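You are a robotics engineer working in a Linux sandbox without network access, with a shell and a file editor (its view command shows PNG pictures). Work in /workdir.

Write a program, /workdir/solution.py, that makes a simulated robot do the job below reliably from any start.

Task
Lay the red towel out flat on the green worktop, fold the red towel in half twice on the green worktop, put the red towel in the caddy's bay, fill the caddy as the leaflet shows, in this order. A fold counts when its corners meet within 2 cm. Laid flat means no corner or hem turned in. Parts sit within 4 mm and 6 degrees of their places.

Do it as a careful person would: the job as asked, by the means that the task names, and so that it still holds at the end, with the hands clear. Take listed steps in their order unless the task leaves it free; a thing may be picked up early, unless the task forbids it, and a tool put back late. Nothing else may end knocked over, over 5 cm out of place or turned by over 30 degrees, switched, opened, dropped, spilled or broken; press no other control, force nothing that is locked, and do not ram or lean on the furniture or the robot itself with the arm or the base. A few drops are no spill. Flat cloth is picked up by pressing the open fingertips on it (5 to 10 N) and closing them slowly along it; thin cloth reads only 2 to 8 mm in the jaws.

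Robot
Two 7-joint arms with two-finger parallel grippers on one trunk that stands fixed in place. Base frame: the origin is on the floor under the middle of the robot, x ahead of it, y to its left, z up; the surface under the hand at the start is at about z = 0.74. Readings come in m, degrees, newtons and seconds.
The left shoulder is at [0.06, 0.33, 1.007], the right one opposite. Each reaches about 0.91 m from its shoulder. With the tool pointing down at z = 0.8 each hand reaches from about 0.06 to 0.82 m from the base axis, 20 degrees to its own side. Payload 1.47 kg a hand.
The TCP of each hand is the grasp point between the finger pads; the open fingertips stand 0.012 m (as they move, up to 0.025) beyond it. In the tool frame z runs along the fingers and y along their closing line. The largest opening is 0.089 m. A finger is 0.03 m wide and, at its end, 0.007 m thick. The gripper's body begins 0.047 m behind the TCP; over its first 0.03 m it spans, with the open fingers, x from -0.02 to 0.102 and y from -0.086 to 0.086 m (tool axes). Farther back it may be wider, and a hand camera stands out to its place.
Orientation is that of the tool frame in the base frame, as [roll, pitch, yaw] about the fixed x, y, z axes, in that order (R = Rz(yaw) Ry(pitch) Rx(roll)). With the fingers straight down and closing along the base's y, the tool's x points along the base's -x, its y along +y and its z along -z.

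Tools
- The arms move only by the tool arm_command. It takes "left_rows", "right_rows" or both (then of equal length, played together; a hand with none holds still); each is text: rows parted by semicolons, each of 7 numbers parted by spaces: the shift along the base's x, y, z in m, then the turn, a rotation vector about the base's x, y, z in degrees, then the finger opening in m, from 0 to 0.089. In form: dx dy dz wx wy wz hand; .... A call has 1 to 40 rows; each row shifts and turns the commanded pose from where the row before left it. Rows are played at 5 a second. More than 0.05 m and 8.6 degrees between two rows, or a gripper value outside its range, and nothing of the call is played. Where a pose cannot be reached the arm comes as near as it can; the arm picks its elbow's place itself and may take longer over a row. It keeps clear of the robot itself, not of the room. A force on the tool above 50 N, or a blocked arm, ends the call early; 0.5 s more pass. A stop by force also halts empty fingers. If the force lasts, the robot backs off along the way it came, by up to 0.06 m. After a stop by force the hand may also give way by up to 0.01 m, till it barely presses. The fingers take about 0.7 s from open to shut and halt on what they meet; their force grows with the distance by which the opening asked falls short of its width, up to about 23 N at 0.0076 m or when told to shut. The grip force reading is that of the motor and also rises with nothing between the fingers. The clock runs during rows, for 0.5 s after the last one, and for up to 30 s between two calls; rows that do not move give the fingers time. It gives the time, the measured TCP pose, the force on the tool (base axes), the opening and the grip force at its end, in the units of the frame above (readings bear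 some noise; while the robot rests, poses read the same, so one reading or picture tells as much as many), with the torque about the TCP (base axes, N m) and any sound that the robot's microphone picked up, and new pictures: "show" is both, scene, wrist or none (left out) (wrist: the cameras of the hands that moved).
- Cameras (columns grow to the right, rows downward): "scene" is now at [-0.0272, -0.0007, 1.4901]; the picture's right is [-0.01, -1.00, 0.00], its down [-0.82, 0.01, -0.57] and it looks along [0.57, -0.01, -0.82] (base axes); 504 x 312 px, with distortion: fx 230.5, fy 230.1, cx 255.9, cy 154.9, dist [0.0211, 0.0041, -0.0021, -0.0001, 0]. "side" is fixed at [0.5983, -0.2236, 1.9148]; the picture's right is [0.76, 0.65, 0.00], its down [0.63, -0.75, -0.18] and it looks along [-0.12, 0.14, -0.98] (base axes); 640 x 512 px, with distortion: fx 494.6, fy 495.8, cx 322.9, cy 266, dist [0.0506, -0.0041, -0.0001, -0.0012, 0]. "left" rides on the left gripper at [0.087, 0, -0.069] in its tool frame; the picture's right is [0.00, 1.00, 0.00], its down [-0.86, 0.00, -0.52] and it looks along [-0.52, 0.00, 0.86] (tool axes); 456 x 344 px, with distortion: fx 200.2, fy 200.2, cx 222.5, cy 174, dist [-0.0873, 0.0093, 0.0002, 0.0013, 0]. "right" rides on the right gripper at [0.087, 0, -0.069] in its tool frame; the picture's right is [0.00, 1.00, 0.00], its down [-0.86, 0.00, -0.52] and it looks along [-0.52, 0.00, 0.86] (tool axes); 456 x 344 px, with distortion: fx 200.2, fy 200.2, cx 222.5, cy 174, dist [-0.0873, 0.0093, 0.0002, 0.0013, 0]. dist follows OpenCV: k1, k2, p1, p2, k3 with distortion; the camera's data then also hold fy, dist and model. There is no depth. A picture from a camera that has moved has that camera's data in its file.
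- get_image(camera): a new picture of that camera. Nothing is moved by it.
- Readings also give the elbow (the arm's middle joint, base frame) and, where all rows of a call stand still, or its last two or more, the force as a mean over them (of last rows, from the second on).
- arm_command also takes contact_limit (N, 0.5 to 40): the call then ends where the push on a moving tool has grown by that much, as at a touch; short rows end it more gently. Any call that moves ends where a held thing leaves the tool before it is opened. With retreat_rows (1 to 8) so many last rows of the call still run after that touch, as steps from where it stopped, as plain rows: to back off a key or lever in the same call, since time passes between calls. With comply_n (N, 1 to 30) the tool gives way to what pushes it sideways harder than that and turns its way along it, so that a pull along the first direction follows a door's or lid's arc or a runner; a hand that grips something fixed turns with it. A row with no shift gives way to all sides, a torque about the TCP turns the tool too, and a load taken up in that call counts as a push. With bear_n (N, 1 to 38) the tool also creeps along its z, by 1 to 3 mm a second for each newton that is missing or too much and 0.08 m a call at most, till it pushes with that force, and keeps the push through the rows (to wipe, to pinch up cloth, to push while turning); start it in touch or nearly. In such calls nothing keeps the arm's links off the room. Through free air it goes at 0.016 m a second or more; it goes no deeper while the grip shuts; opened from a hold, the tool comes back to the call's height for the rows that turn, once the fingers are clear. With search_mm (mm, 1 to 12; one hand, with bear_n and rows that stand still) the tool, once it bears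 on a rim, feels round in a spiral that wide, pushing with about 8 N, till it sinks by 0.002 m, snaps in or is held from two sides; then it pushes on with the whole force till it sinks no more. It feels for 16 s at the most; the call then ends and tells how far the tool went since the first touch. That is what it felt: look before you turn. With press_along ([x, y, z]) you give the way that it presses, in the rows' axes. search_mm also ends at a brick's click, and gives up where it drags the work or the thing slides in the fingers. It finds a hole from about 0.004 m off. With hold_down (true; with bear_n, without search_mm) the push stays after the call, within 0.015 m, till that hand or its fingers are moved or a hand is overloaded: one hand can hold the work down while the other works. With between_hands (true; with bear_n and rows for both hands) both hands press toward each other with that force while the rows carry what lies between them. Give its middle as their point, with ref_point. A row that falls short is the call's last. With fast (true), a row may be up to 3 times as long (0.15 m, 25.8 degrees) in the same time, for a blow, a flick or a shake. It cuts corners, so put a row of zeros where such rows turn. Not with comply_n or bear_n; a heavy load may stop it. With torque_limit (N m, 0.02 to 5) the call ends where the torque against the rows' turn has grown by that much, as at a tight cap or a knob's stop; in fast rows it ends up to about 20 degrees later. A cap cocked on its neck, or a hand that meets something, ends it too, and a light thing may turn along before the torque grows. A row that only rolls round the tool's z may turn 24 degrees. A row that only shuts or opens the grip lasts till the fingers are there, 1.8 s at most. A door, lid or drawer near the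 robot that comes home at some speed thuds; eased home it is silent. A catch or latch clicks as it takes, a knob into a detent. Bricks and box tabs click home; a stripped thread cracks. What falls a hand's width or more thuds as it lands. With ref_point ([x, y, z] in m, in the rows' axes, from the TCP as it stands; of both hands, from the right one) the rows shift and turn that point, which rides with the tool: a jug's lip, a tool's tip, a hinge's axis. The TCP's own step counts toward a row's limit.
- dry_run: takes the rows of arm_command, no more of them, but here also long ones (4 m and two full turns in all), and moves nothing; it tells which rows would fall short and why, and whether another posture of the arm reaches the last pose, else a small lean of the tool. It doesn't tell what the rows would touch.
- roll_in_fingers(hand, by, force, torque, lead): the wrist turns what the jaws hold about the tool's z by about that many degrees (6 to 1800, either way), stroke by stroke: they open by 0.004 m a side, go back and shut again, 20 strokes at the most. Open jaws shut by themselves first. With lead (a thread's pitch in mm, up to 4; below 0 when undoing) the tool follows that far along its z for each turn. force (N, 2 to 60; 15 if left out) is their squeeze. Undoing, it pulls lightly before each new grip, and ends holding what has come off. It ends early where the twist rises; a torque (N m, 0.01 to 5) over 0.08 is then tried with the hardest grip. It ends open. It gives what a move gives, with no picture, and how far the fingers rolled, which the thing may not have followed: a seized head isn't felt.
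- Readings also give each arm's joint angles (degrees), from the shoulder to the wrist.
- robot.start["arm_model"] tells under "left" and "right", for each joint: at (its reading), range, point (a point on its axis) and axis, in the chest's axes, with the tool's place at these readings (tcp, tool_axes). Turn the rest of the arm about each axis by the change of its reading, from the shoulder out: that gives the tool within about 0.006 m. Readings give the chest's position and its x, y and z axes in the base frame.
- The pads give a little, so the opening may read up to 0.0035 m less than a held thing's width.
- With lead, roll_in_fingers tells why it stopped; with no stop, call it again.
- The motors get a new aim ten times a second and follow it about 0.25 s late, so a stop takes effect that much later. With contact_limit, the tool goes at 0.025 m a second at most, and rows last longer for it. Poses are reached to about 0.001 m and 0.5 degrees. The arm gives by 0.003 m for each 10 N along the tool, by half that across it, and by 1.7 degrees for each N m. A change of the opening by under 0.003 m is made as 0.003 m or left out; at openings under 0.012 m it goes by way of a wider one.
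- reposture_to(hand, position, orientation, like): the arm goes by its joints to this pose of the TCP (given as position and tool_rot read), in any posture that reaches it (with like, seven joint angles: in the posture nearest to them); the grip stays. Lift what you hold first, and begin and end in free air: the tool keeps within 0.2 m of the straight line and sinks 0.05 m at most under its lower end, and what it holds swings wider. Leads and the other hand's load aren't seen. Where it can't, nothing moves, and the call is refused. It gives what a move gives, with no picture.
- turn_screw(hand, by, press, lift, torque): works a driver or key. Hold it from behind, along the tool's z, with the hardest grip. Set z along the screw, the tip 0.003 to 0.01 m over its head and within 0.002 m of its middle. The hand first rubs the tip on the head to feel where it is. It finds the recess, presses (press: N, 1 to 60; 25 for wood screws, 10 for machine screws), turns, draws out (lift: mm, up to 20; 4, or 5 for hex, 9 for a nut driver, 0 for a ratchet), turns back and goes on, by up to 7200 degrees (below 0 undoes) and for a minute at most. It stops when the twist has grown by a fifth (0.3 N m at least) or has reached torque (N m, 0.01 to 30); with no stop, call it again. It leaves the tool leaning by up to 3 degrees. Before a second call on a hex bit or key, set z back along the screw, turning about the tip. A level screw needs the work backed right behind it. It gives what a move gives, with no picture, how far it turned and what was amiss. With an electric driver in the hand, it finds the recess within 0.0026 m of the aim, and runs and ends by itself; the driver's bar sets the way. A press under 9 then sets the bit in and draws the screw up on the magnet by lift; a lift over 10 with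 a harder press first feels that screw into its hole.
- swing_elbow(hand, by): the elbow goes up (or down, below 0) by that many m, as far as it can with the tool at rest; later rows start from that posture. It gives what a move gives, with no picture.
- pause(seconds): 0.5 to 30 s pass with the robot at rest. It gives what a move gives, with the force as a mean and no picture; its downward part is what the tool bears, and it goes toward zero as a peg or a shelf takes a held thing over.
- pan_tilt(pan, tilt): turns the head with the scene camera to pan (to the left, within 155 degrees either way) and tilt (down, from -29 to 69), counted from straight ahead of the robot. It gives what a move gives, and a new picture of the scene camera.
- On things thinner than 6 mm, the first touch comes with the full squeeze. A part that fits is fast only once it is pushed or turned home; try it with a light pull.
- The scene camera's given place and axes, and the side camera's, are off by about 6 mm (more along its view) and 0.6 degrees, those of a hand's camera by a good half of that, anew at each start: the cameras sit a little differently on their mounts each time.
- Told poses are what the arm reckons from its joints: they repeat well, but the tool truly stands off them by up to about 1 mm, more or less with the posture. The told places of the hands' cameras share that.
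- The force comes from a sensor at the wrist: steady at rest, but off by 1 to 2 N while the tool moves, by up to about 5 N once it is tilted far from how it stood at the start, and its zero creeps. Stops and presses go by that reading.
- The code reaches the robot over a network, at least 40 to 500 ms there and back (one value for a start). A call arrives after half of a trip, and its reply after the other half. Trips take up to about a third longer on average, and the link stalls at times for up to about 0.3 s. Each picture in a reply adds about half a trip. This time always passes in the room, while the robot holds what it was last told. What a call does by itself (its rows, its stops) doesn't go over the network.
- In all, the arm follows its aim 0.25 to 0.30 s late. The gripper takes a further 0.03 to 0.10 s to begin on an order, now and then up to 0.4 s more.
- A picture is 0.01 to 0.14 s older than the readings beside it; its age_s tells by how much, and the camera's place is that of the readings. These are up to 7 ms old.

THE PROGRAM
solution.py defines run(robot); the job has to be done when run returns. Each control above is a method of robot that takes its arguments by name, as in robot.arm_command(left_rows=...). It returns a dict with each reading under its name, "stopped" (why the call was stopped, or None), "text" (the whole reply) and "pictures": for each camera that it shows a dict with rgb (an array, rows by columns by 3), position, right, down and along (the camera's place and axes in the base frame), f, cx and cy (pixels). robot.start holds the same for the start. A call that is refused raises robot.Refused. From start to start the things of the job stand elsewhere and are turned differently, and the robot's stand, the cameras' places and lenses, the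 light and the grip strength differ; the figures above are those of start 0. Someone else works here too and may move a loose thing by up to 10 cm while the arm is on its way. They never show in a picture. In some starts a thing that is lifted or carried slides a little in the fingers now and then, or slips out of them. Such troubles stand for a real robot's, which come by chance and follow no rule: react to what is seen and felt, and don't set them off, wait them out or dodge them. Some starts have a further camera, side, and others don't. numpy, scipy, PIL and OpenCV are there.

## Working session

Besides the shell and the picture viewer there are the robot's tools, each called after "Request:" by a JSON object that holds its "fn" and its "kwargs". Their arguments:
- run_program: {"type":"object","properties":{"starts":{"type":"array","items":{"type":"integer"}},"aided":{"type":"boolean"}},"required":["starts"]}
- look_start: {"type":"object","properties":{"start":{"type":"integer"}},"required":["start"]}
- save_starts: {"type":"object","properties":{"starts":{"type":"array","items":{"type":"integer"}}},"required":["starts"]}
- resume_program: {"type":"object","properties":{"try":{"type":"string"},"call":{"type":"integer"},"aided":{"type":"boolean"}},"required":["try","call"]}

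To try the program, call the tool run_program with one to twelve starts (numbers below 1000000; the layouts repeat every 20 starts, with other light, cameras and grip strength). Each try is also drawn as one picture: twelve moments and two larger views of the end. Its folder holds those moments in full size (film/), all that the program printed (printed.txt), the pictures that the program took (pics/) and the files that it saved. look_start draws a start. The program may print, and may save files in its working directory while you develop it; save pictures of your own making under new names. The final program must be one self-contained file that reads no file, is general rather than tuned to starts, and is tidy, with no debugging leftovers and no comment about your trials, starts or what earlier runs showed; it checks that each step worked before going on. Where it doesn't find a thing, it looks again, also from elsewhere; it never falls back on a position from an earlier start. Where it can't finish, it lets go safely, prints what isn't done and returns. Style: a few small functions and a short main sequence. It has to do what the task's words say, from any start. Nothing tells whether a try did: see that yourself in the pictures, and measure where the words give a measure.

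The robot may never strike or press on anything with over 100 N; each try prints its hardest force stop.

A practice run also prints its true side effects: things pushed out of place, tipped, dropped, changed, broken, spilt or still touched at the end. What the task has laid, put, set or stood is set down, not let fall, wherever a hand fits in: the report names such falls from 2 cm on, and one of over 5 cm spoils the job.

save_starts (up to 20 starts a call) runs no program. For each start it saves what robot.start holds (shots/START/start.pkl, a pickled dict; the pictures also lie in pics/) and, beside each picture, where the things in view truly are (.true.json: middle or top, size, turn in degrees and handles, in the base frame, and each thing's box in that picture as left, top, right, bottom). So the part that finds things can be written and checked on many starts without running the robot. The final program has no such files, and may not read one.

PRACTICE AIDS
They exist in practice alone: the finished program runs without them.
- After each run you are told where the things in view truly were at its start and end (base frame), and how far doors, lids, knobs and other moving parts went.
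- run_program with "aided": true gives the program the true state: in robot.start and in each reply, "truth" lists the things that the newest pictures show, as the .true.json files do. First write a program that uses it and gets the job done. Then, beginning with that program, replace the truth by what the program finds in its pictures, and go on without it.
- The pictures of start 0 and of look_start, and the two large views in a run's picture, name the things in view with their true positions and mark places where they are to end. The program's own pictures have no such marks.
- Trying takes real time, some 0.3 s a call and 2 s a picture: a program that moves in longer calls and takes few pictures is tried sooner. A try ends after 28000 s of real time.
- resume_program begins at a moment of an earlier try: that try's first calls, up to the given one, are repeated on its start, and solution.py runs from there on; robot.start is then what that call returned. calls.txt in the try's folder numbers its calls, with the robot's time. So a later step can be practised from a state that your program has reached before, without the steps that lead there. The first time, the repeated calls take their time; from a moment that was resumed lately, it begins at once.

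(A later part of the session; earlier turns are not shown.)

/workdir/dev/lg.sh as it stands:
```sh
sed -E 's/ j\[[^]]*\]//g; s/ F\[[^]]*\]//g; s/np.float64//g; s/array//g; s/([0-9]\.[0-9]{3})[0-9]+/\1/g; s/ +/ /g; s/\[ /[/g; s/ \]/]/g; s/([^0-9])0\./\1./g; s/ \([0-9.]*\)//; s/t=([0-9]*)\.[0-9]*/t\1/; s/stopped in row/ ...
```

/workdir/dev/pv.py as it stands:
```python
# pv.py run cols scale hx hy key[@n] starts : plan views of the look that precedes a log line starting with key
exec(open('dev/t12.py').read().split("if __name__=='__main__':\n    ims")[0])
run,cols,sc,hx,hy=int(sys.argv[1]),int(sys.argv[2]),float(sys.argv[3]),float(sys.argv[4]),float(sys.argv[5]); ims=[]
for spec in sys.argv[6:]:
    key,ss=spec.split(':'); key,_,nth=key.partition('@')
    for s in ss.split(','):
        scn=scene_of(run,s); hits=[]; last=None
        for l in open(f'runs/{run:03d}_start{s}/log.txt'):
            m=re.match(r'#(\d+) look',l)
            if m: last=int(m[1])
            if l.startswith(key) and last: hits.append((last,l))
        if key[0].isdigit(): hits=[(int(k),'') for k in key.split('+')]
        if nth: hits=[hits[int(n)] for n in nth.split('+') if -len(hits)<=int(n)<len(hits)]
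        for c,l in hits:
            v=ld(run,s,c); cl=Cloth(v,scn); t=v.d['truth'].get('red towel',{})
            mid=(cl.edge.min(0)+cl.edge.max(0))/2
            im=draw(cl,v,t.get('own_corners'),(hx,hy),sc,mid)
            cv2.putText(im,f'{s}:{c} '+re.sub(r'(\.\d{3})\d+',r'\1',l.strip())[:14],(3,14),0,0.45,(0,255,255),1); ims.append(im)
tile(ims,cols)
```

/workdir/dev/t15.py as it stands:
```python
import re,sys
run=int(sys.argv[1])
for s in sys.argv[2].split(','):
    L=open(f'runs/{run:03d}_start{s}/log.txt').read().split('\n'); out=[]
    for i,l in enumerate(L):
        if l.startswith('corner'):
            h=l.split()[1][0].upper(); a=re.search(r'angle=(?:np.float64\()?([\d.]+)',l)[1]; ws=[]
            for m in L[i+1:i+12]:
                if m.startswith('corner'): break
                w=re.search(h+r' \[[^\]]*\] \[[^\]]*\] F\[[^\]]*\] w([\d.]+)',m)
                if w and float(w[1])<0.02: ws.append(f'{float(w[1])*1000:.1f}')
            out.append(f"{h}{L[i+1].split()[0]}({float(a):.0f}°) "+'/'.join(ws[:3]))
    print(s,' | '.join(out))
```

Request:
{"fn": "run_program", "kwargs": {"starts": [0,1,2,3,4,7,8,11,13,14,16,17], "aided": true}}

```text
start 0: the program ran to its end; ended at 164 s after 62 calls; force stops 0; side effects: none; picture: runs/025_start0/film.png
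truly, at the start (base frame, m): red towel middle [0.486, 0.391, 0.755], its own corners [[0.424, 0.437, 0.741], [0.395, 0.29, 0.742], [0.565, 0.272, 0.741], [0.647, 0.469, 0.741]], 37% lying open; green worktop top [0.56, 0.0, 0.74], turned 90.0 degrees; caddy's bay top [0.453, -0.216, 0.746], turned -96.0 degrees; barbecue caddy middle [0.45, -0.25, 0.757], turned -96.0 degrees; ketchup bottle middle [0.454, -0.467, 0.818], turned -83.0 degrees; mustard bottle middle [0.458, -0.546, 0.818], turned -80.0 degrees; salt pot middle [0.379, -0.552, 0.781], turned 153.0 degrees; pepper pot middle [0.361, -0.473, 0.781], turned -17.0 degrees; leaflet middle [0.729, -0.312, 0.873], turned -90.0 degrees
truly, at the end (base frame, m): red towel middle [0.458, 0.239, 0.741], its own corners [[0.307, 0.027, 0.749], [0.6, 0.019, 0.741], [0.598, 0.453, 0.741], [0.311, 0.455, 0.741]], 96% lying open; green worktop top [0.56, 0.0, 0.74], turned 90.0 degrees; caddy's bay top [0.453, -0.216, 0.746], turned -96.0 degrees; barbecue caddy middle [0.45, -0.25, 0.757], turned -96.0 degrees; ketchup bottle middle [0.454, -0.467, 0.818], turned -83.0 degrees; mustard bottle middle [0.458, -0.546, 0.818], turned -80.0 degrees; salt pot middle [0.379, -0.552, 0.781], turned 153.0 degrees; pepper pot middle [0.361, -0.473, 0.781], turned -17.0 degrees; leaflet middle [0.729, -0.312, 0.873], turned -90.0 degrees
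the right hand did not get to its place

start 1: the program ran to its end; ended at 161 s after 60 calls; force stops 0; side effects: none; picture: runs/025_start1/film.png
truly, at the start (base frame, m): red towel middle [0.628, 0.329, 0.759], its own corners [[0.579, 0.387, 0.741], [0.555, 0.257, 0.746], [0.681, 0.203, 0.741], [0.742, 0.36, 0.741]], 29% lying open; green worktop top [0.66, -0.05, 0.74], turned 90.0 degrees; caddy's bay top [0.537, -0.288, 0.746], turned -91.0 degrees; barbecue caddy middle [0.537, -0.322, 0.757], turned -91.0 degrees; ketchup bottle middle [0.461, -0.665, 0.818], turned 3.0 degrees; mustard bottle middle [0.409, -0.532, 0.818], turned -59.0 degrees; salt pot middle [0.645, -0.568, 0.781], turned 0.0 degrees; pepper pot middle [0.558, -0.551, 0.781], turned 126.0 degrees
truly, at the end (base frame, m): red towel middle [0.556, 0.158, 0.742], its own corners [[0.409, -0.057, 0.747], [0.697, -0.057, 0.747], [0.691, 0.376, 0.741], [0.414, 0.368, 0.741]], 95% lying open; green worktop top [0.66, -0.05, 0.74], turned 90.0 degrees; caddy's bay top [0.537, -0.288, 0.746], turned -91.0 degrees; barbecue caddy middle [0.537, -0.322, 0.757], turned -91.0 degrees; ketchup bottle middle [0.461, -0.665, 0.818], turned 3.0 degrees; mustard bottle middle [0.409, -0.532, 0.818], turned -59.0 degrees; salt pot middle [0.645, -0.568, 0.781], turned 0.0 degrees; pepper pot middle [0.558, -0.551, 0.781], turned 126.0 degrees; leaflet middle [0.824, -0.397, 0.873], turned -88.0 degrees
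the right hand did not get to its place

start 2: the program ran to its end; ended at 159 s after 61 calls; force stops 0; side effects: none; picture: runs/025_start2/film.png
truly, at the start (base frame, m): red towel middle [0.57, 0.378, 0.758], its own corners [[0.543, 0.437, 0.741], [0.489, 0.319, 0.745], [0.586, 0.237, 0.741], [0.718, 0.403, 0.741]], 32% lying open; green worktop top [0.61, 0.0, 0.74], turned 90.0 degrees; caddy's bay top [0.507, -0.226, 0.746], turned -87.0 degrees; barbecue caddy middle [0.509, -0.26, 0.757], turned -87.0 degrees; ketchup bottle middle [0.487, -0.582, 0.818], turned -137.0 degrees; mustard bottle middle [0.615, -0.574, 0.818], turned 15.0 degrees; salt pot middle [0.402, -0.536, 0.781], turned 69.0 degrees; pepper pot middle [0.527, -0.498, 0.781], turned -164.0 degrees; leaflet middle [0.773, -0.336, 0.873], turned -90.0 degrees
truly, at the end (base frame, m): red towel middle [0.507, 0.214, 0.742], its own corners [[0.354, 0.002, 0.747], [0.65, -0.007, 0.743], [0.654, 0.425, 0.741], [0.41, 0.418, 0.741]], 95% lying open; green worktop top [0.61, 0.0, 0.74], turned 90.0 degrees; caddy's bay top [0.507, -0.226, 0.746], turned -87.0 degrees; barbecue caddy middle [0.509, -0.26, 0.757], turned -87.0 degrees; ketchup bottle middle [0.487, -0.582, 0.818], turned -137.0 degrees; mustard bottle middle [0.615, -0.574, 0.818], turned 15.0 degrees; salt pot middle [0.402, -0.536, 0.781], turned 69.0 degrees; pepper pot middle [0.527, -0.498, 0.781], turned -164.0 degrees; leaflet middle [0.773, -0.336, 0.873], turned -90.0 degrees
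the right hand did not get to its place

start 3: the program ran to its end; ended at 176 s after 61 calls; force stops 0; side effects: none; picture: runs/025_start3/film.png
truly, at the start (base frame, m): red towel middle [0.557, 0.456, 0.757], its own corners [[0.528, 0.535, 0.741], [0.451, 0.417, 0.741], [0.555, 0.313, 0.741], [0.725, 0.423, 0.741]], 34% lying open; green worktop top [0.56, 0.0, 0.74], turned 90.0 degrees; caddy's bay top [0.465, -0.241, 0.746], turned -87.0 degrees; barbecue caddy middle [0.466, -0.275, 0.757], turned -87.0 degrees; ketchup bottle middle [0.433, -0.594, 0.818], turned 78.0 degrees; mustard bottle middle [0.336, -0.513, 0.818], turned -176.0 degrees; salt pot middle [0.457, -0.489, 0.781], turned -4.0 degrees; pepper pot middle [0.558, -0.584, 0.781], turned 102.0 degrees; leaflet middle [0.729, -0.355, 0.873], turned -89.0 degrees
truly, at the end (base frame, m): red towel middle [0.455, 0.191, 0.741], its own corners [[0.307, -0.021, 0.746], [0.587, -0.012, 0.741], [0.599, 0.406, 0.741], [0.306, 0.41, 0.741]], 98% lying open; green worktop top [0.56, 0.0, 0.74], turned 90.0 degrees; caddy's bay top [0.465, -0.241, 0.746], turned -87.0 degrees; barbecue caddy middle [0.466, -0.275, 0.757], turned -87.0 degrees; ketchup bottle middle [0.433, -0.594, 0.818], turned 78.0 degrees; mustard bottle middle [0.336, -0.513, 0.818], turned -176.0 degrees; salt pot middle [0.457, -0.489, 0.781], turned -4.0 degrees; pepper pot middle [0.558, -0.584, 0.781], turned 102.0 degrees; leaflet middle [0.729, -0.355, 0.873], turned -89.0 degrees
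the right hand did not get to its place

start 4: the program ran to its end; ended at 249 s after 89 calls; force stops 1, the hardest at 51 N; side effects: none; picture: runs/025_start4/film.png
truly, at the start (base frame, m): red towel middle [0.388, 0.388, 0.757], its own corners [[0.362, 0.458, 0.741], [0.262, 0.346, 0.741], [0.398, 0.252, 0.741], [0.566, 0.396, 0.741]], 37% lying open; green worktop top [0.46, 0.0, 0.74], turned 90.0 degrees; caddy's bay top [0.352, -0.199, 0.746], turned -82.0 degrees; barbecue caddy middle [0.357, -0.233, 0.757], turned -82.0 degrees; ketchup bottle middle [0.325, -0.621, 0.818], turned 20.0 degrees; mustard bottle middle [0.445, -0.474, 0.818], turned 52.0 degrees; salt pot middle [0.445, -0.58, 0.781], turned 120.0 degrees; pepper pot middle [0.325, -0.516, 0.781], turned -9.0 degrees; leaflet middle [0.634, -0.34, 0.873], turned -90.0 degrees
truly, at the end (base frame, m): red towel middle [0.414, 0.307, 0.757], its own corners [[0.386, 0.394, 0.741], [0.359, 0.411, 0.741], [0.364, 0.417, 0.741], [0.368, 0.374, 0.741]], 21% lying open; green worktop top [0.46, 0.0, 0.74], turned 90.0 degrees; caddy's bay top [0.352, -0.199, 0.746], turned -82.0 degrees; barbecue caddy middle [0.357, -0.233, 0.757], turned -82.0 degrees; ketchup bottle middle [0.325, -0.621, 0.818], turned 20.0 degrees; mustard bottle middle [0.445, -0.474, 0.818], turned 52.0 degrees; salt pot middle [0.445, -0.58, 0.781], turned 120.0 degrees; pepper pot middle [0.325, -0.516, 0.781], turned -9.0 degrees
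the towel slipped

start 7: the program ran to its end; ended at 247 s after 91 calls; force stops 0; side effects: none; picture: runs/025_start7/film.png
truly, at the start (base frame, m): red towel middle [0.484, 0.405, 0.76], its own corners [[0.425, 0.471, 0.741], [0.392, 0.336, 0.752], [0.519, 0.285, 0.741], [0.594, 0.481, 0.741]], 29% lying open; green worktop top [0.46, 0.05, 0.74], turned 90.0 degrees; caddy's bay top [0.34, -0.209, 0.746], turned -91.0 degrees; barbecue caddy middle [0.339, -0.243, 0.757], turned -91.0 degrees; ketchup bottle middle [0.371, -0.457, 0.818], turned 166.0 degrees; mustard bottle middle [0.236, -0.434, 0.818], turned 91.0 degrees; salt pot middle [0.444, -0.472, 0.781], turned 55.0 degrees; pepper pot middle [0.329, -0.525, 0.781], turned 179.0 degrees; leaflet middle [0.608, -0.285, 0.873], turned -89.0 degrees
truly, at the end (base frame, m): red towel middle [0.452, 0.283, 0.755], its own corners [[0.439, 0.329, 0.769], [0.417, 0.323, 0.764], [0.42, 0.326, 0.765], [0.433, 0.328, 0.758]], 13% lying open; green worktop top [0.46, 0.05, 0.74], turned 90.0 degrees; caddy's bay top [0.34, -0.209, 0.746], turned -91.0 degrees; barbecue caddy middle [0.339, -0.243, 0.757], turned -91.0 degrees; ketchup bottle middle [0.371, -0.457, 0.818], turned 166.0 degrees; mustard bottle middle [0.236, -0.434, 0.818], turned 91.0 degrees; salt pot middle [0.444, -0.472, 0.781], turned 55.0 degrees; pepper pot middle [0.329, -0.525, 0.781], turned 179.0 degrees
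the towel slipped

start 8: the program ran to its end; ended at 225 s after 85 calls; force stops 0; side effects: none; picture: runs/025_start8/film.png
truly, at the start (base frame, m): red towel middle [0.552, 0.279, 0.759], its own corners [[0.498, 0.333, 0.741], [0.463, 0.2, 0.741], [0.589, 0.159, 0.741], [0.71, 0.315, 0.741]], 30% lying open; green worktop top [0.61, -0.1, 0.74], turned 90.0 degrees; caddy's bay top [0.525, -0.334, 0.746], turned -180.0 degrees; barbecue caddy middle [0.491, -0.335, 0.757], turned -180.0 degrees; ketchup bottle middle [0.471, -0.525, 0.818], turned -9.0 degrees; mustard bottle middle [0.595, -0.568, 0.818], turned 14.0 degrees; salt pot middle [0.638, -0.655, 0.781], turned 160.0 degrees; pepper pot middle [0.428, -0.629, 0.781], turned 45.0 degrees
truly, at the end (base frame, m): red towel middle [0.539, -0.335, 0.754], its own corners [[0.549, -0.445, 0.747], [0.584, -0.443, 0.753], [0.583, -0.443, 0.749], [0.596, -0.419, 0.747]], 24% lying open; green worktop top [0.61, -0.1, 0.74], turned 90.0 degrees; caddy's bay top [0.525, -0.334, 0.746], turned -180.0 degrees; barbecue caddy middle [0.491, -0.335, 0.757], turned -180.0 degrees; ketchup bottle middle [0.471, -0.525, 0.818], turned -9.0 degrees; mustard bottle middle [0.595, -0.568, 0.818], turned 14.0 degrees; salt pot middle [0.638, -0.655, 0.781], turned 160.0 degrees; pepper pot middle [0.428, -0.629, 0.781], turned 45.0 degrees; leaflet middle [0.783, -0.49, 0.873], turned -90.0 degrees

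start 11: the program ran to its end; ended at 243 s after 90 calls; force stops 0; side effects: none; picture: runs/025_start11/film.png
truly, at the start (base frame, m): red towel middle [0.485, 0.474, 0.756], its own corners [[0.452, 0.539, 0.741], [0.383, 0.419, 0.745], [0.487, 0.331, 0.741], [0.667, 0.466, 0.741]], 36% lying open; green worktop top [0.51, 0.0, 0.74], turned 90.0 degrees; caddy's bay top [0.401, -0.184, 0.746], turned -95.0 degrees; barbecue caddy middle [0.398, -0.218, 0.757], turned -95.0 degrees; ketchup bottle middle [0.387, -0.423, 0.818], turned -17.0 degrees; mustard bottle middle [0.404, -0.585, 0.818], turned -141.0 degrees; salt pot middle [0.503, -0.452, 0.781], turned -97.0 degrees; pepper pot middle [0.494, -0.591, 0.781], turned -114.0 degrees; leaflet middle [0.684, -0.34, 0.873], turned -90.0 degrees
truly, at the end (base frame, m): red towel middle [0.417, 0.266, 0.755], its own corners [[0.415, 0.322, 0.767], [0.383, 0.324, 0.755], [0.388, 0.324, 0.754], [0.393, 0.326, 0.753]], 13% lying open; green worktop top [0.51, 0.0, 0.74], turned 90.0 degrees; caddy's bay top [0.401, -0.184, 0.746], turned -95.0 degrees; barbecue caddy middle [0.398, -0.218, 0.757], turned -95.0 degrees; ketchup bottle middle [0.387, -0.423, 0.818], turned -17.0 degrees; mustard bottle middle [0.404, -0.585, 0.818], turned -141.0 degrees; salt pot middle [0.503, -0.452, 0.781], turned -97.0 degrees; pepper pot middle [0.494, -0.591, 0.781], turned -114.0 degrees
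the towel slipped

start 13: the program ran to its end; ended at 175 s after 62 calls; force stops 0; side effects: none; picture: runs/025_start13/film.png
truly, at the start (base frame, m): red towel middle [0.636, 0.329, 0.757], its own corners [[0.572, 0.376, 0.741], [0.568, 0.236, 0.741], [0.712, 0.212, 0.741], [0.807, 0.415, 0.741]], 35% lying open; green worktop top [0.66, -0.05, 0.74], turned 90.0 degrees; caddy's bay top [0.568, -0.23, 0.746], turned -97.0 degrees; barbecue caddy middle [0.564, -0.264, 0.757], turned -97.0 degrees; ketchup bottle middle [0.502, -0.673, 0.818], turned -18.0 degrees; mustard bottle middle [0.444, -0.602, 0.818], turned -175.0 degrees; salt pot middle [0.656, -0.513, 0.781], turned -95.0 degrees; pepper pot middle [0.431, -0.472, 0.781], turned -17.0 degrees
truly, at the end (base frame, m): red towel middle [0.549, 0.191, 0.741], its own corners [[0.403, -0.022, 0.746], [0.634, 0.039, 0.741], [0.692, 0.403, 0.741], [0.4, 0.406, 0.741]], 96% lying open; green worktop top [0.66, -0.05, 0.74], turned 90.0 degrees; caddy's bay top [0.568, -0.23, 0.746], turned -97.0 degrees; barbecue caddy middle [0.564, -0.264, 0.757], turned -97.0 degrees; ketchup bottle middle [0.502, -0.673, 0.818], turned -18.0 degrees; mustard bottle middle [0.444, -0.602, 0.818], turned -175.0 degrees; salt pot middle [0.656, -0.513, 0.781], turned -95.0 degrees; pepper pot middle [0.431, -0.472, 0.781], turned -17.0 degrees; leaflet middle [0.834, -0.39, 0.873], turned -90.0 degrees
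the right hand did not get to its place

start 14: the program ran to its end; ended at 148 s after 56 calls; force stops 0; side effects: none; picture: runs/025_start14/film.png
truly, at the start (base frame, m): red towel middle [0.505, 0.402, 0.757], its own corners [[0.456, 0.449, 0.741], [0.416, 0.357, 0.75], [0.579, 0.285, 0.741], [0.656, 0.476, 0.741]], 33% lying open; green worktop top [0.51, -0.05, 0.74], turned 90.0 degrees; caddy's bay top [0.404, -0.221, 0.746], turned -102.0 degrees; barbecue caddy middle [0.397, -0.254, 0.757], turned -102.0 degrees; ketchup bottle middle [0.288, -0.48, 0.818], turned -152.0 degrees; mustard bottle middle [0.402, -0.519, 0.818], turned -57.0 degrees; salt pot middle [0.321, -0.585, 0.781], turned -44.0 degrees; pepper pot middle [0.436, -0.624, 0.781], turned 158.0 degrees
truly, at the end (base frame, m): red towel middle [0.353, 0.202, 0.745], its own corners [[0.514, 0.119, 0.741], [0.268, -0.027, 0.753], [0.498, 0.314, 0.741], [0.236, 0.43, 0.741]], 58% lying open; green worktop top [0.51, -0.05, 0.74], turned 90.0 degrees; caddy's bay top [0.404, -0.221, 0.746], turned -102.0 degrees; barbecue caddy middle [0.397, -0.254, 0.757], turned -102.0 degrees; ketchup bottle middle [0.288, -0.48, 0.818], turned -152.0 degrees; mustard bottle middle [0.402, -0.519, 0.818], turned -57.0 degrees; salt pot middle [0.321, -0.585, 0.781], turned -44.0 degrees; pepper pot middle [0.436, -0.624, 0.781], turned 158.0 degrees; leaflet middle [0.682, -0.356, 0.873], turned -90.0 degrees
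not flat

start 16: the program ran to its end; ended at 178 s after 61 calls; force stops 0; side effects: none; picture: runs/025_start16/film.png
truly, at the start (base frame, m): red towel middle [0.639, 0.382, 0.758], its own corners [[0.588, 0.443, 0.741], [0.545, 0.331, 0.763], [0.663, 0.239, 0.741], [0.792, 0.429, 0.741]], 32% lying open; green worktop top [0.61, -0.05, 0.74], turned 90.0 degrees; caddy's bay top [0.513, -0.273, 0.746], turned -85.0 degrees; barbecue caddy middle [0.517, -0.307, 0.757], turned -85.0 degrees; ketchup bottle middle [0.494, -0.508, 0.818], turned -4.0 degrees; mustard bottle middle [0.412, -0.576, 0.818], turned 18.0 degrees; salt pot middle [0.559, -0.549, 0.781], turned 13.0 degrees; pepper pot middle [0.569, -0.629, 0.781], turned -60.0 degrees
truly, at the end (base frame, m): red towel middle [0.495, 0.152, 0.742], its own corners [[0.336, -0.051, 0.743], [0.61, -0.052, 0.742], [0.655, 0.356, 0.741], [0.359, 0.372, 0.741]], 94% lying open; green worktop top [0.61, -0.05, 0.74], turned 90.0 degrees; caddy's bay top [0.513, -0.273, 0.746], turned -85.0 degrees; barbecue caddy middle [0.517, -0.307, 0.757], turned -85.0 degrees; ketchup bottle middle [0.494, -0.508, 0.818], turned -4.0 degrees; mustard bottle middle [0.412, -0.576, 0.818], turned 18.0 degrees; salt pot middle [0.559, -0.549, 0.781], turned 13.0 degrees; pepper pot middle [0.569, -0.629, 0.781], turned -60.0 degrees; leaflet middle [0.784, -0.39, 0.873], turned -90.0 degrees
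the right hand did not get to its place

start 17: the program ran to its end; ended at 151 s after 56 calls; force stops 0; side effects: none; picture: runs/025_start17/film.png
truly, at the start (base frame, m): red towel middle [0.529, 0.376, 0.759], its own corners [[0.499, 0.439, 0.741], [0.441, 0.332, 0.773], [0.554, 0.245, 0.741], [0.669, 0.412, 0.741]], 29% lying open; green worktop top [0.61, -0.05, 0.74], turned 90.0 degrees; caddy's bay top [0.503, -0.246, 0.746], turned -94.0 degrees; barbecue caddy middle [0.5, -0.28, 0.757], turned -94.0 degrees; ketchup bottle middle [0.553, -0.493, 0.818], turned -137.0 degrees; mustard bottle middle [0.378, -0.523, 0.818], turned -136.0 degrees; salt pot middle [0.608, -0.574, 0.781], turned -27.0 degrees; pepper pot middle [0.529, -0.592, 0.781], turned 21.0 degrees
truly, at the end (base frame, m): red towel middle [0.555, 0.17, 0.745], its own corners [[0.742, 0.328, 0.741], [0.764, 0.049, 0.764], [0.348, 0.035, 0.75], [0.363, 0.326, 0.744]], 88% lying open; green worktop top [0.61, -0.05, 0.74], turned 90.0 degrees; caddy's bay top [0.503, -0.246, 0.746], turned -94.0 degrees; barbecue caddy middle [0.5, -0.28, 0.757], turned -94.0 degrees; ketchup bottle middle [0.553, -0.493, 0.818], turned -137.0 degrees; mustard bottle middle [0.378, -0.523, 0.818], turned -136.0 degrees; salt pot middle [0.608, -0.574, 0.781], turned -27.0 degrees; pepper pot middle [0.529, -0.592, 0.781], turned 21.0 degrees; leaflet middle [0.779, -0.423, 0.873], turned -90.0 degrees
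not flat
```

```bash
cd /workdir; python3 dev/pv.py 25 4 0.8 0.2 0.27 flat@1:0,1,2,3,4,7,8,11,13,14,16,17; grep -h -B2 FAILED runs/025_start{0,1,13}/log.txt | cut -c1-420
```

```text
#53 t=143.9 (3.5) R [0.353 0.058 0.869] [93  0  0] F[0.5, -0.1, -0.1] w0.0695 j[ 15  13  39 122 -11  49 -32] 
#54 t=146.9 (3.0) R [0.339 0.21  0.869] [163   0   0] F[-0.2, -0.1, 0.3] w0.0519 j[ 28  41  46  88 -32  65 -82]  right hand out of reach, approached as far as the arm can: row 10 (row 10: the arm would meet the other arm; short by 0.017 m and 
FAILED the right hand did not get to its place
--
#52 t=142.6 (3.4) R [ 0.453 -0.022  0.869] [94  0  0] F[0.2, 0.1, 0.1] w0.0699 j[  8  15  32 118 -11  50 -48] 
#53 t=145.0 (2.4) R [0.439 0.107 0.869] [154   0   0] F[0.3, 0.1, 0.2] w0.0548 j[ 16  32  40  98 -24  59 -89]  right hand out of reach, approached as far as the arm can: row 8 (row 8: the arm would meet the other arm; short by 0.004 m and 2.
FAILED the right hand did not get to its place
--
#52 t=153.1 (3.3) R [0.449 0.013 0.87 ] [93  0  0] F[0.0, -0.2, -0.4] w0.0688 j[  9  19  35 114 -14  52 -42] 
#53 t=155.2 (2.1) R [0.436 0.123 0.87 ] [145   0   0] F[0.0, 0.4, 0.0] w0.0568 j[ 16  36  43  94 -27  61 -78]  right hand out of reach, approached as far as the arm can: row 7 (row 7: the arm would meet the other arm; short by 0.006 m and 3.
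FAILED the right hand did not get to its place
```

View /workdir/view/a.png

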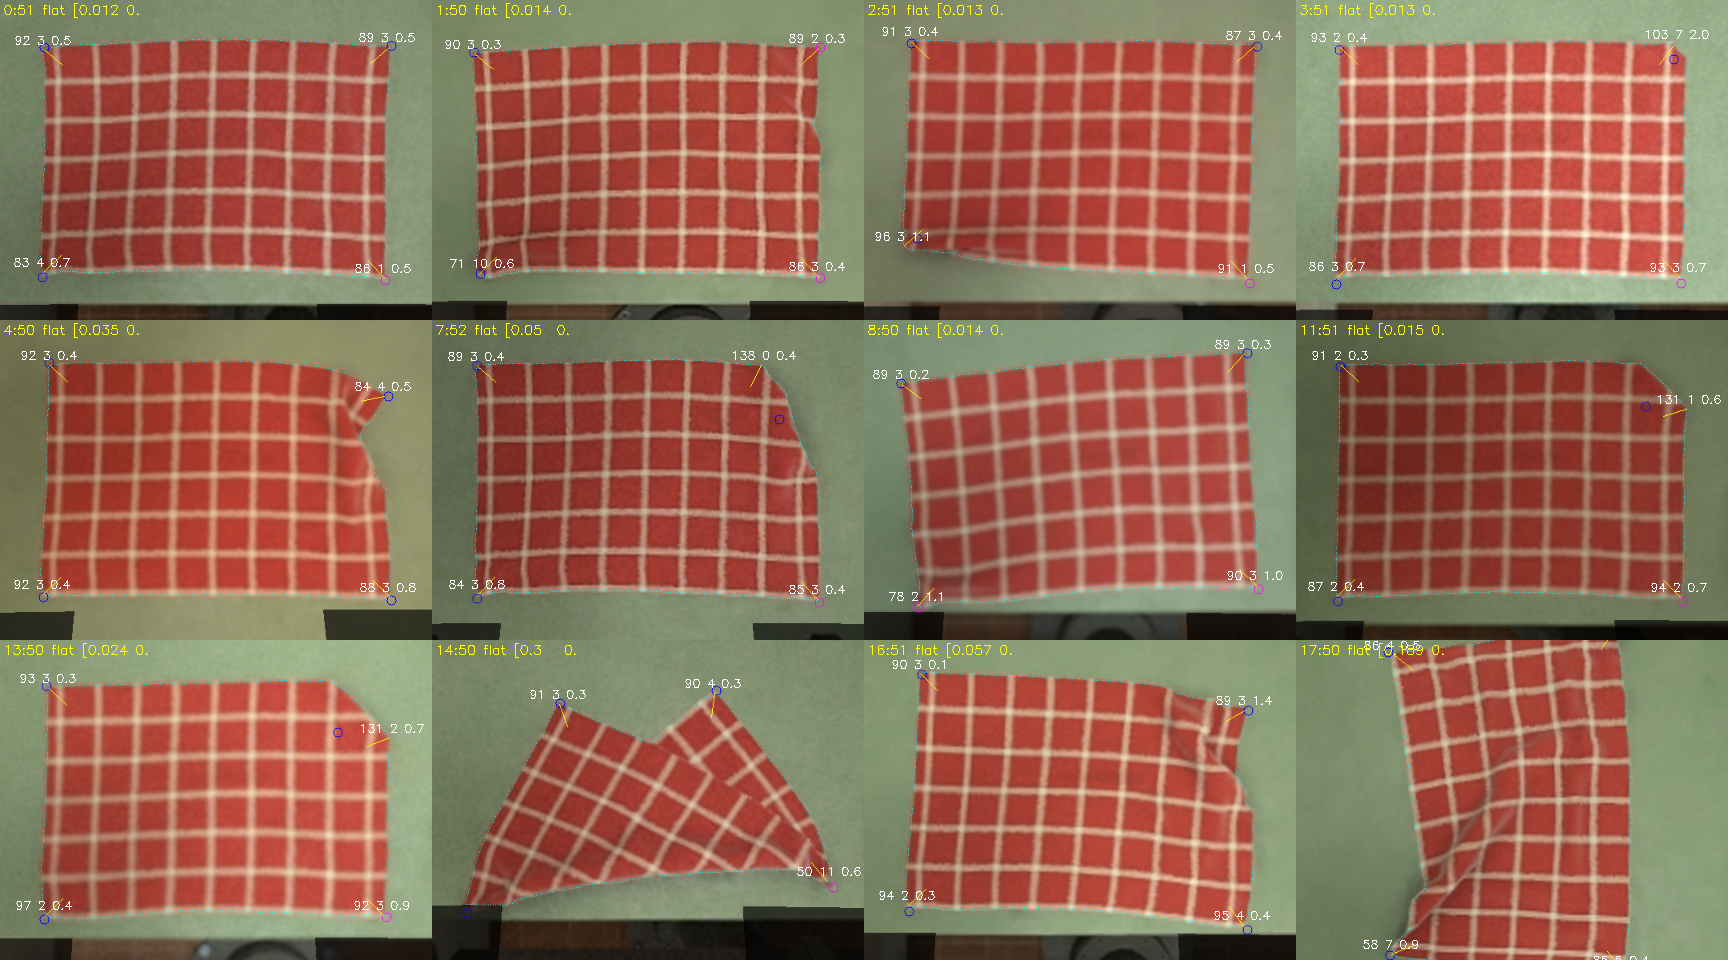

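```bash
cd /workdir && for s in 4 7; do echo "== $s"; sh dev/lg.sh runs/025_start$s/log.txt | sed -n '/^#5[3-9]/,$p' | cut -c1-250 | head -42; done; echo == 8; sh dev/lg.sh runs/025_start8/log.txt | sed -n '/^#5[1-9]/,$p' | cut -c1-250
```

```text
== 4
#53 t146 R [.283 .232 .831] [179 0 0] w.048 
#54 t148 swing right [.169 .159 .186] [.101 .184 .211] None
#55 t149 L [.541 .226 .77] [-1 0 0] w.049 R [.282 .232 .77] [179 0 0] w.048 
#56 t153 L [.543 .226 .766] [-1 1 0] w.002 R [.282 .233 .766] [178 0 1] w.002 
#57 t157 L [.597 -.006 .996] [5 -1 0] w.002 R [.34 -.03 .996] [185 0 -1] w.002 
#58 t162 L [.575 .273 .771] [5 0 0] w.002 R [.316 .25 .772] [185 0 0] w.002 
#59 t164 L [.573 .287 .773] [5 0 0] w.030 R [.316 .265 .772] [185 0 0] w.029 
#60 t166 L [.572 .296 .843] [5 0 0] w.030 R [.315 .276 .843] [185 0 0] w.029 
#61 t169 R [.334 .061 .87] [92 0 0] w.06 
#62 t173 R [.351 -.152 .87] [0 0 0] w.086 
#63 t176 L [.353 .173 1.095] [0 20 0] w.088 
#64 look left [[313,49,747],[607,74,745],[605,77,742],[309,56,741]] .5
doubled
#65 t182 L [.446 .264 .83] [94 0 0] w.076 
#66 t186 R [.459 .086 .83] [-86 0 0] w.076 
#67 t187 L [.447 .265 .771] [94 0 0] w.076 R [.459 .086 .772] [-86 0 0] w.076 
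#68 t194 L [.448 .265 .767] [94 0 0] w.004 R [.46 .087 .767] [-86 0 0] w.004 
#69 t197 L [.549 .242 .922] [90 0 0] w.004 R [.549 .062 .92] [-90 0 0] w.004 
#70 t200 L [.344 .242 .772] [90 0 0] w.004 R [.345 .065 .776] [-90 1 0] w.004 
#71 t202 L [.322 .242 .772] [90 0 0] w.045 R [.322 .061 .769] [-90 -1 0] w.045 
#72 t203 L [.312 .242 .841] [90 0 0] w.045 R [.312 .06 .838] [-90 -1 0] w.045 
#73 t208 L [.381 .363 1.12] [0 0 0] w.088 
#74 t212 R [.328 .153 .946] [0 20 0] w.088 
#75 look right [[445,32,741],[462,39,749],[461,40,746],[467,47,741]] .26
stack
#76 t217 R [.409 .054 .839] [-91 0 0] w.088 
#77 t219 R [.408 .052 .774] [-91 0 0] w.088 
#78 t222 R [.452 .054 .769] [-91 0 0] w.006 
#79 t225 R [.452 .118 .976] [-91 0 -26] w.006 right hand out of reach,approached as far as the arm can: row 9 (row 9: the arm is stretched; short by .
#80 t227 R [.44 .1 .976] [-85 3 -26] w.006 
FAILED the towel slipped
#81 t228 swing left [-.086 .108 .264] [-.097 .036 .279] None
#82 t230 L [.381 .363 1.12] [0 0 0] w.054 
#83 t231 L [.381 .363 1.17] [0 0 0] w.054 
#84 t233 L [.38 .363 1.12] [0 0 0] w.088 
#85 t237 R [.42 .219 1.096] [8 11 6] w.006 
#86 t240 R [.423 .281 1.157] [64 16 25] w.006 right hand out of reach,approached as far as the arm can: row 10 (row 10: the arm would meet the other a
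#87 t244 R [.415 .285 1.07] [65 14 32] w.006 STOP 20 (left hand): the force on the tool passed its limit at 51 N (the readings are from after the
#88 t247 R [.409 .269 1.065] [64 15 32] w.049 
#89 t248 R [.409 .269 1.124] [64 15 32] w.049 
== 7
#53 t134 L [.546 .262 .83] [-1 0 0] w.049 
#54 t137 R [.319 .083 .87] [93 0 0] w.067 
#55 t141 R [.29 .267 .83] [179 0 0] w.049 
#56 t142 swing right [.174 .185 .155] [.126 .201 .18] None
#57 t143 L [.547 .26 .772] [-2 0 0] w.049 R [.291 .266 .771] [178 0 0] w.049 
#58 t152 L [.548 .26 .766] [-2 0 0] w.004 R [.291 .268 .766] [178 0 0] w.002 
#59 t156 L [.595 .029 .996] [5 0 0] w.002 R [.341 .005 .995] [185 0 0] w.002 
#60 t159 L [.573 .307 .771] [5 0 0] w.002 R [.318 .285 .772] [185 0 0] w.002 
#61 t161 L [.572 .323 .772] [5 0 0] w.029 R [.317 .3 .772] [185 0 0] w.029 
#62 t162 L [.571 .333 .843] [5 0 0] w.029 R [.316 .309 .842] [185 0 0] w.029 
#63 t165 R [.332 .096 .87] [92 0 1] w.060 
#64 t169 R [.349 -.118 .869] [0 0 0] w.088 
#65 t172 L [.354 .207 1.094] [0 20 0] w.088 
#66 look left [[312,81,748],[598,111,760],[606,111,744],[309,87,741]] .5
doubled
#67 t178 L [.448 .294 .831] [93 0 0] w.075 
#68 t181 R [.459 .115 .831] [-87 0 0] w.074 
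#69 t182 L [.448 .294 .771] [93 0 0] w.075 R [.459 .114 .771] [-86 0 0] w.074 
#70 t189 L [.449 .294 .766] [94 0 0] w.003 R [.459 .116 .767] [-86 0 0] w.004 
#71 t192 L [.548 .277 .922] [90 0 0] w.003 R [.55 .095 .92] [-90 0 0] w.004 
#72 t195 L [.346 .277 .773] [90 0 0] w.003 R [.346 .098 .775] [-90 0 0] w.004 
#73 t196 L [.322 .277 .772] [90 0 0] w.044 R [.322 .095 .769] [-90 0 0] w.044 
#74 t197 L [.312 .277 .841] [90 0 0] w.044 R [.311 .095 .838] [-90 0 0] w.044 
#75 t202 L [.381 .364 1.12] [0 0 0] w.088 
#76 t206 R [.326 .188 .945] [0 20 0] w.088 
#77 look right [[440,65,741],[455,79,763],[460,73,748],[451,71,741]] .26
stack
#78 t211 R [.409 .084 .84] [-91 0 0] w.088 
#79 t212 R [.41 .085 .774] [-91 0 0] w.088 
#80 t216 R [.454 .086 .769] [-91 0 0] w.007 
#81 t218 R [.454 .139 .947] [-91 0 -23] w.006 right hand out of reach,approached as far as the arm can: row 8 (row 8: the arm is stretched; short by .
FAILED the towel slipped
#82 t219 swing left [-.086 .109 .263] [-.097 .038 .279] None
#83 t221 L [.38 .364 1.121] [0 0 0] w.054 
#84 t222 L [.38 .363 1.171] [0 0 0] w.054 
#85 t224 L [.381 .364 1.12] [0 0 0] w.088 
#86 t228 R [.427 .246 1.073] [0 10 8] w.006 
#87 t231 R [.444 .308 1.135] [64 18 29] w.006 STOP 13 (right hand): the arm was blocked (hand on the other arm); the commanded pose is now the mea rig
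#88 t240 R [.445 .307 .815] [63 18 29] w.006 
#89 t242 R [.447 .309 .779] [63 19 29] w.006 
#90 t245 R [.436 .29 .774] [63 18 29] w.050 
#91 t246 R [.434 .287 .826] [63 18 29] w.049 
== 8
#51 t129 L [.625 .118 .832] [3 0 0] w.049 
#52 t132 R [.398 -.091 .87] [88 0 0] w.069 
#53 t135 R [.371 .089 .869] [175 0 0] w.051 
#54 t136 R [.368 .105 .83] [183 0 0] w.048 
#55 t138 L [.624 .119 .771] [3 0 0] w.049 R [.37 .105 .77] [183 0 0] w.048 
#56 t141 L [.627 .119 .766] [3 0 0] w.002 R [.371 .107 .766] [183 0 0] w.002 
#57 t146 L [.673 -.121 .994] [5 18 -14] w.002 R [.426 -.15 .996] [185 0 0] w.002 
#58 t150 L [.657 .153 .772] [5 0 0] w.002 R [.403 .131 .772] [185 0 0] w.002 
#59 t152 L [.655 .169 .771] [5 0 0] w.029 R [.401 .146 .771] [185 0 0] w.030 
#60 t153 L [.654 .179 .841] [5 0 0] w.029 R [.401 .155 .841] [185 0 0] w.030 
#61 t156 R [.412 -.058 .869] [92 0 0] w.060 
#62 t160 R [.425 -.271 .869] [0 0 0] w.087 
#63 t163 L [.437 .053 1.095] [0 20 0] w.088 
#64 look left [[398,-72,747],[692,-47,743],[688,-47,741],[393,-68,742]] .51
doubled
#65 t169 L [.531 .14 .83] [95 0 0] w.074 
#66 t173 R [.544 -.039 .83] [-85 0 0] w.074 
#67 t174 L [.529 .14 .771] [95 0 0] w.074 R [.543 -.039 .771] [-86 0 0] w.074 
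#68 t180 L [.53 .139 .767] [94 0 0] w.003 R [.545 -.038 .767] [-86 0 0] w.003 
#69 t182 L [.632 .124 .92] [90 0 0] w.003 R [.631 -.058 .92] [-90 0 0] w.003 
#70 t185 L [.43 .122 .775] [90 0 0] w.003 R [.43 -.055 .774] [-90 0 0] w.003 
#71 t187 L [.405 .123 .77] [90 0 0] w.044 R [.406 -.059 .77] [-90 0 0] w.045 
#72 t188 L [.395 .124 .84] [90 0 0] w.044 R [.396 -.059 .839] [-90 0 0] w.045 
#73 t193 L [.38 .362 1.12] [0 0 0] w.088 
#74 t197 R [.412 .033 .946] [0 20 0] w.088 
#75 look right [[525,-85,741],[544,-82,749],[545,-84,745],[554,-73,741]] .27
stack
#76 t202 R [.494 -.07 .84] [-91 0 0] w.088 
#77 t203 R [.494 -.069 .774] [-91 0 0] w.088 
#78 t206 R [.539 -.069 .77] [-91 0 0] w.008 
#79 t211 R [.562 -.235 1.023] [-91 0 -31] w.008 
#81 t216 R [.563 -.42 .783] [-90 0 -15] w.008 
#82 t219 R [.519 -.424 .77] [-90 0 -15] w.087 
#83 t220 R [.518 -.424 .83] [-90 0 -15] w.087 
#84 t225 R [.406 -.334 .945] [0 20 0] w.087 
#85 look right [[549,-445,747],[584,-443,753],[583,-443,749],[596,-419,747]] .24
stowed
```

```bash
cd /workdir && python3 dev/pv.py 25 6 0.55 0.22 0.27 span:0,1,2,3,4,7,8,11,13,14,16,17 neighbour:0,1,2,3,4,7,8,11,13,14,16,17; python3 dev/t15.py 25 0,1,2,3,4,7,8,11,13,14,16,17 2>&1 | cut -c1-200
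```

```text
0 L#23(96°)  | R#24(84°) 2.4/2.4/2.4 | R#37(90°) 2.4/2.4/2.4
1 L#22(104°)  | R#23(67°) 6.7/6.5/6.5 | R#36(88°) 2.4/2.4/2.4
2 L#23(95°)  | R#24(89°) 3.5/2.4/2.4 | R#37(91°) 2.4/2.4/2.4
3 L#22(92°)  | R#23(85°) 2.7/2.5/2.5 | R#37(95°) 2.5/2.5/2.5
4 L#22(90°)  | R#23(78°) 2.4/2.4/2.4 | R#36(92°) 2.4/2.4/2.4
7 L#23(90°)  | R#25(82°) 6.2/2.3/2.3 | R#38(92°) 2.3/2.3/2.3
8 L#22(88°)  | R#23(86°) 2.3/2.3/2.3 | R#36(93°) 2.3/2.3/2.3
11 L#23(89°)  | R#24(78°) 2.1/2.1/2.1 | R#37(92°) 2.4/2.4/2.4
13 L#22(87°)  | R#23(89°) 4.4/2.4/2.4 | R#36(91°) 3.2/3.2/3.2
14 L#22(92°)  | R#23(132°) 6.0/3.2/3.2 | R#36(70°) 2.3/2.3/2.3
16 L#23(95°)  | R#24(102°) 6.5/4.4/3.6 | R#37(125°) 2.3/2.3/2.3
17 L#22(94°)  | R#23(121°) 6.5/5.1/5.4 | R#36(91°) 4.4/4.4/2.4
```

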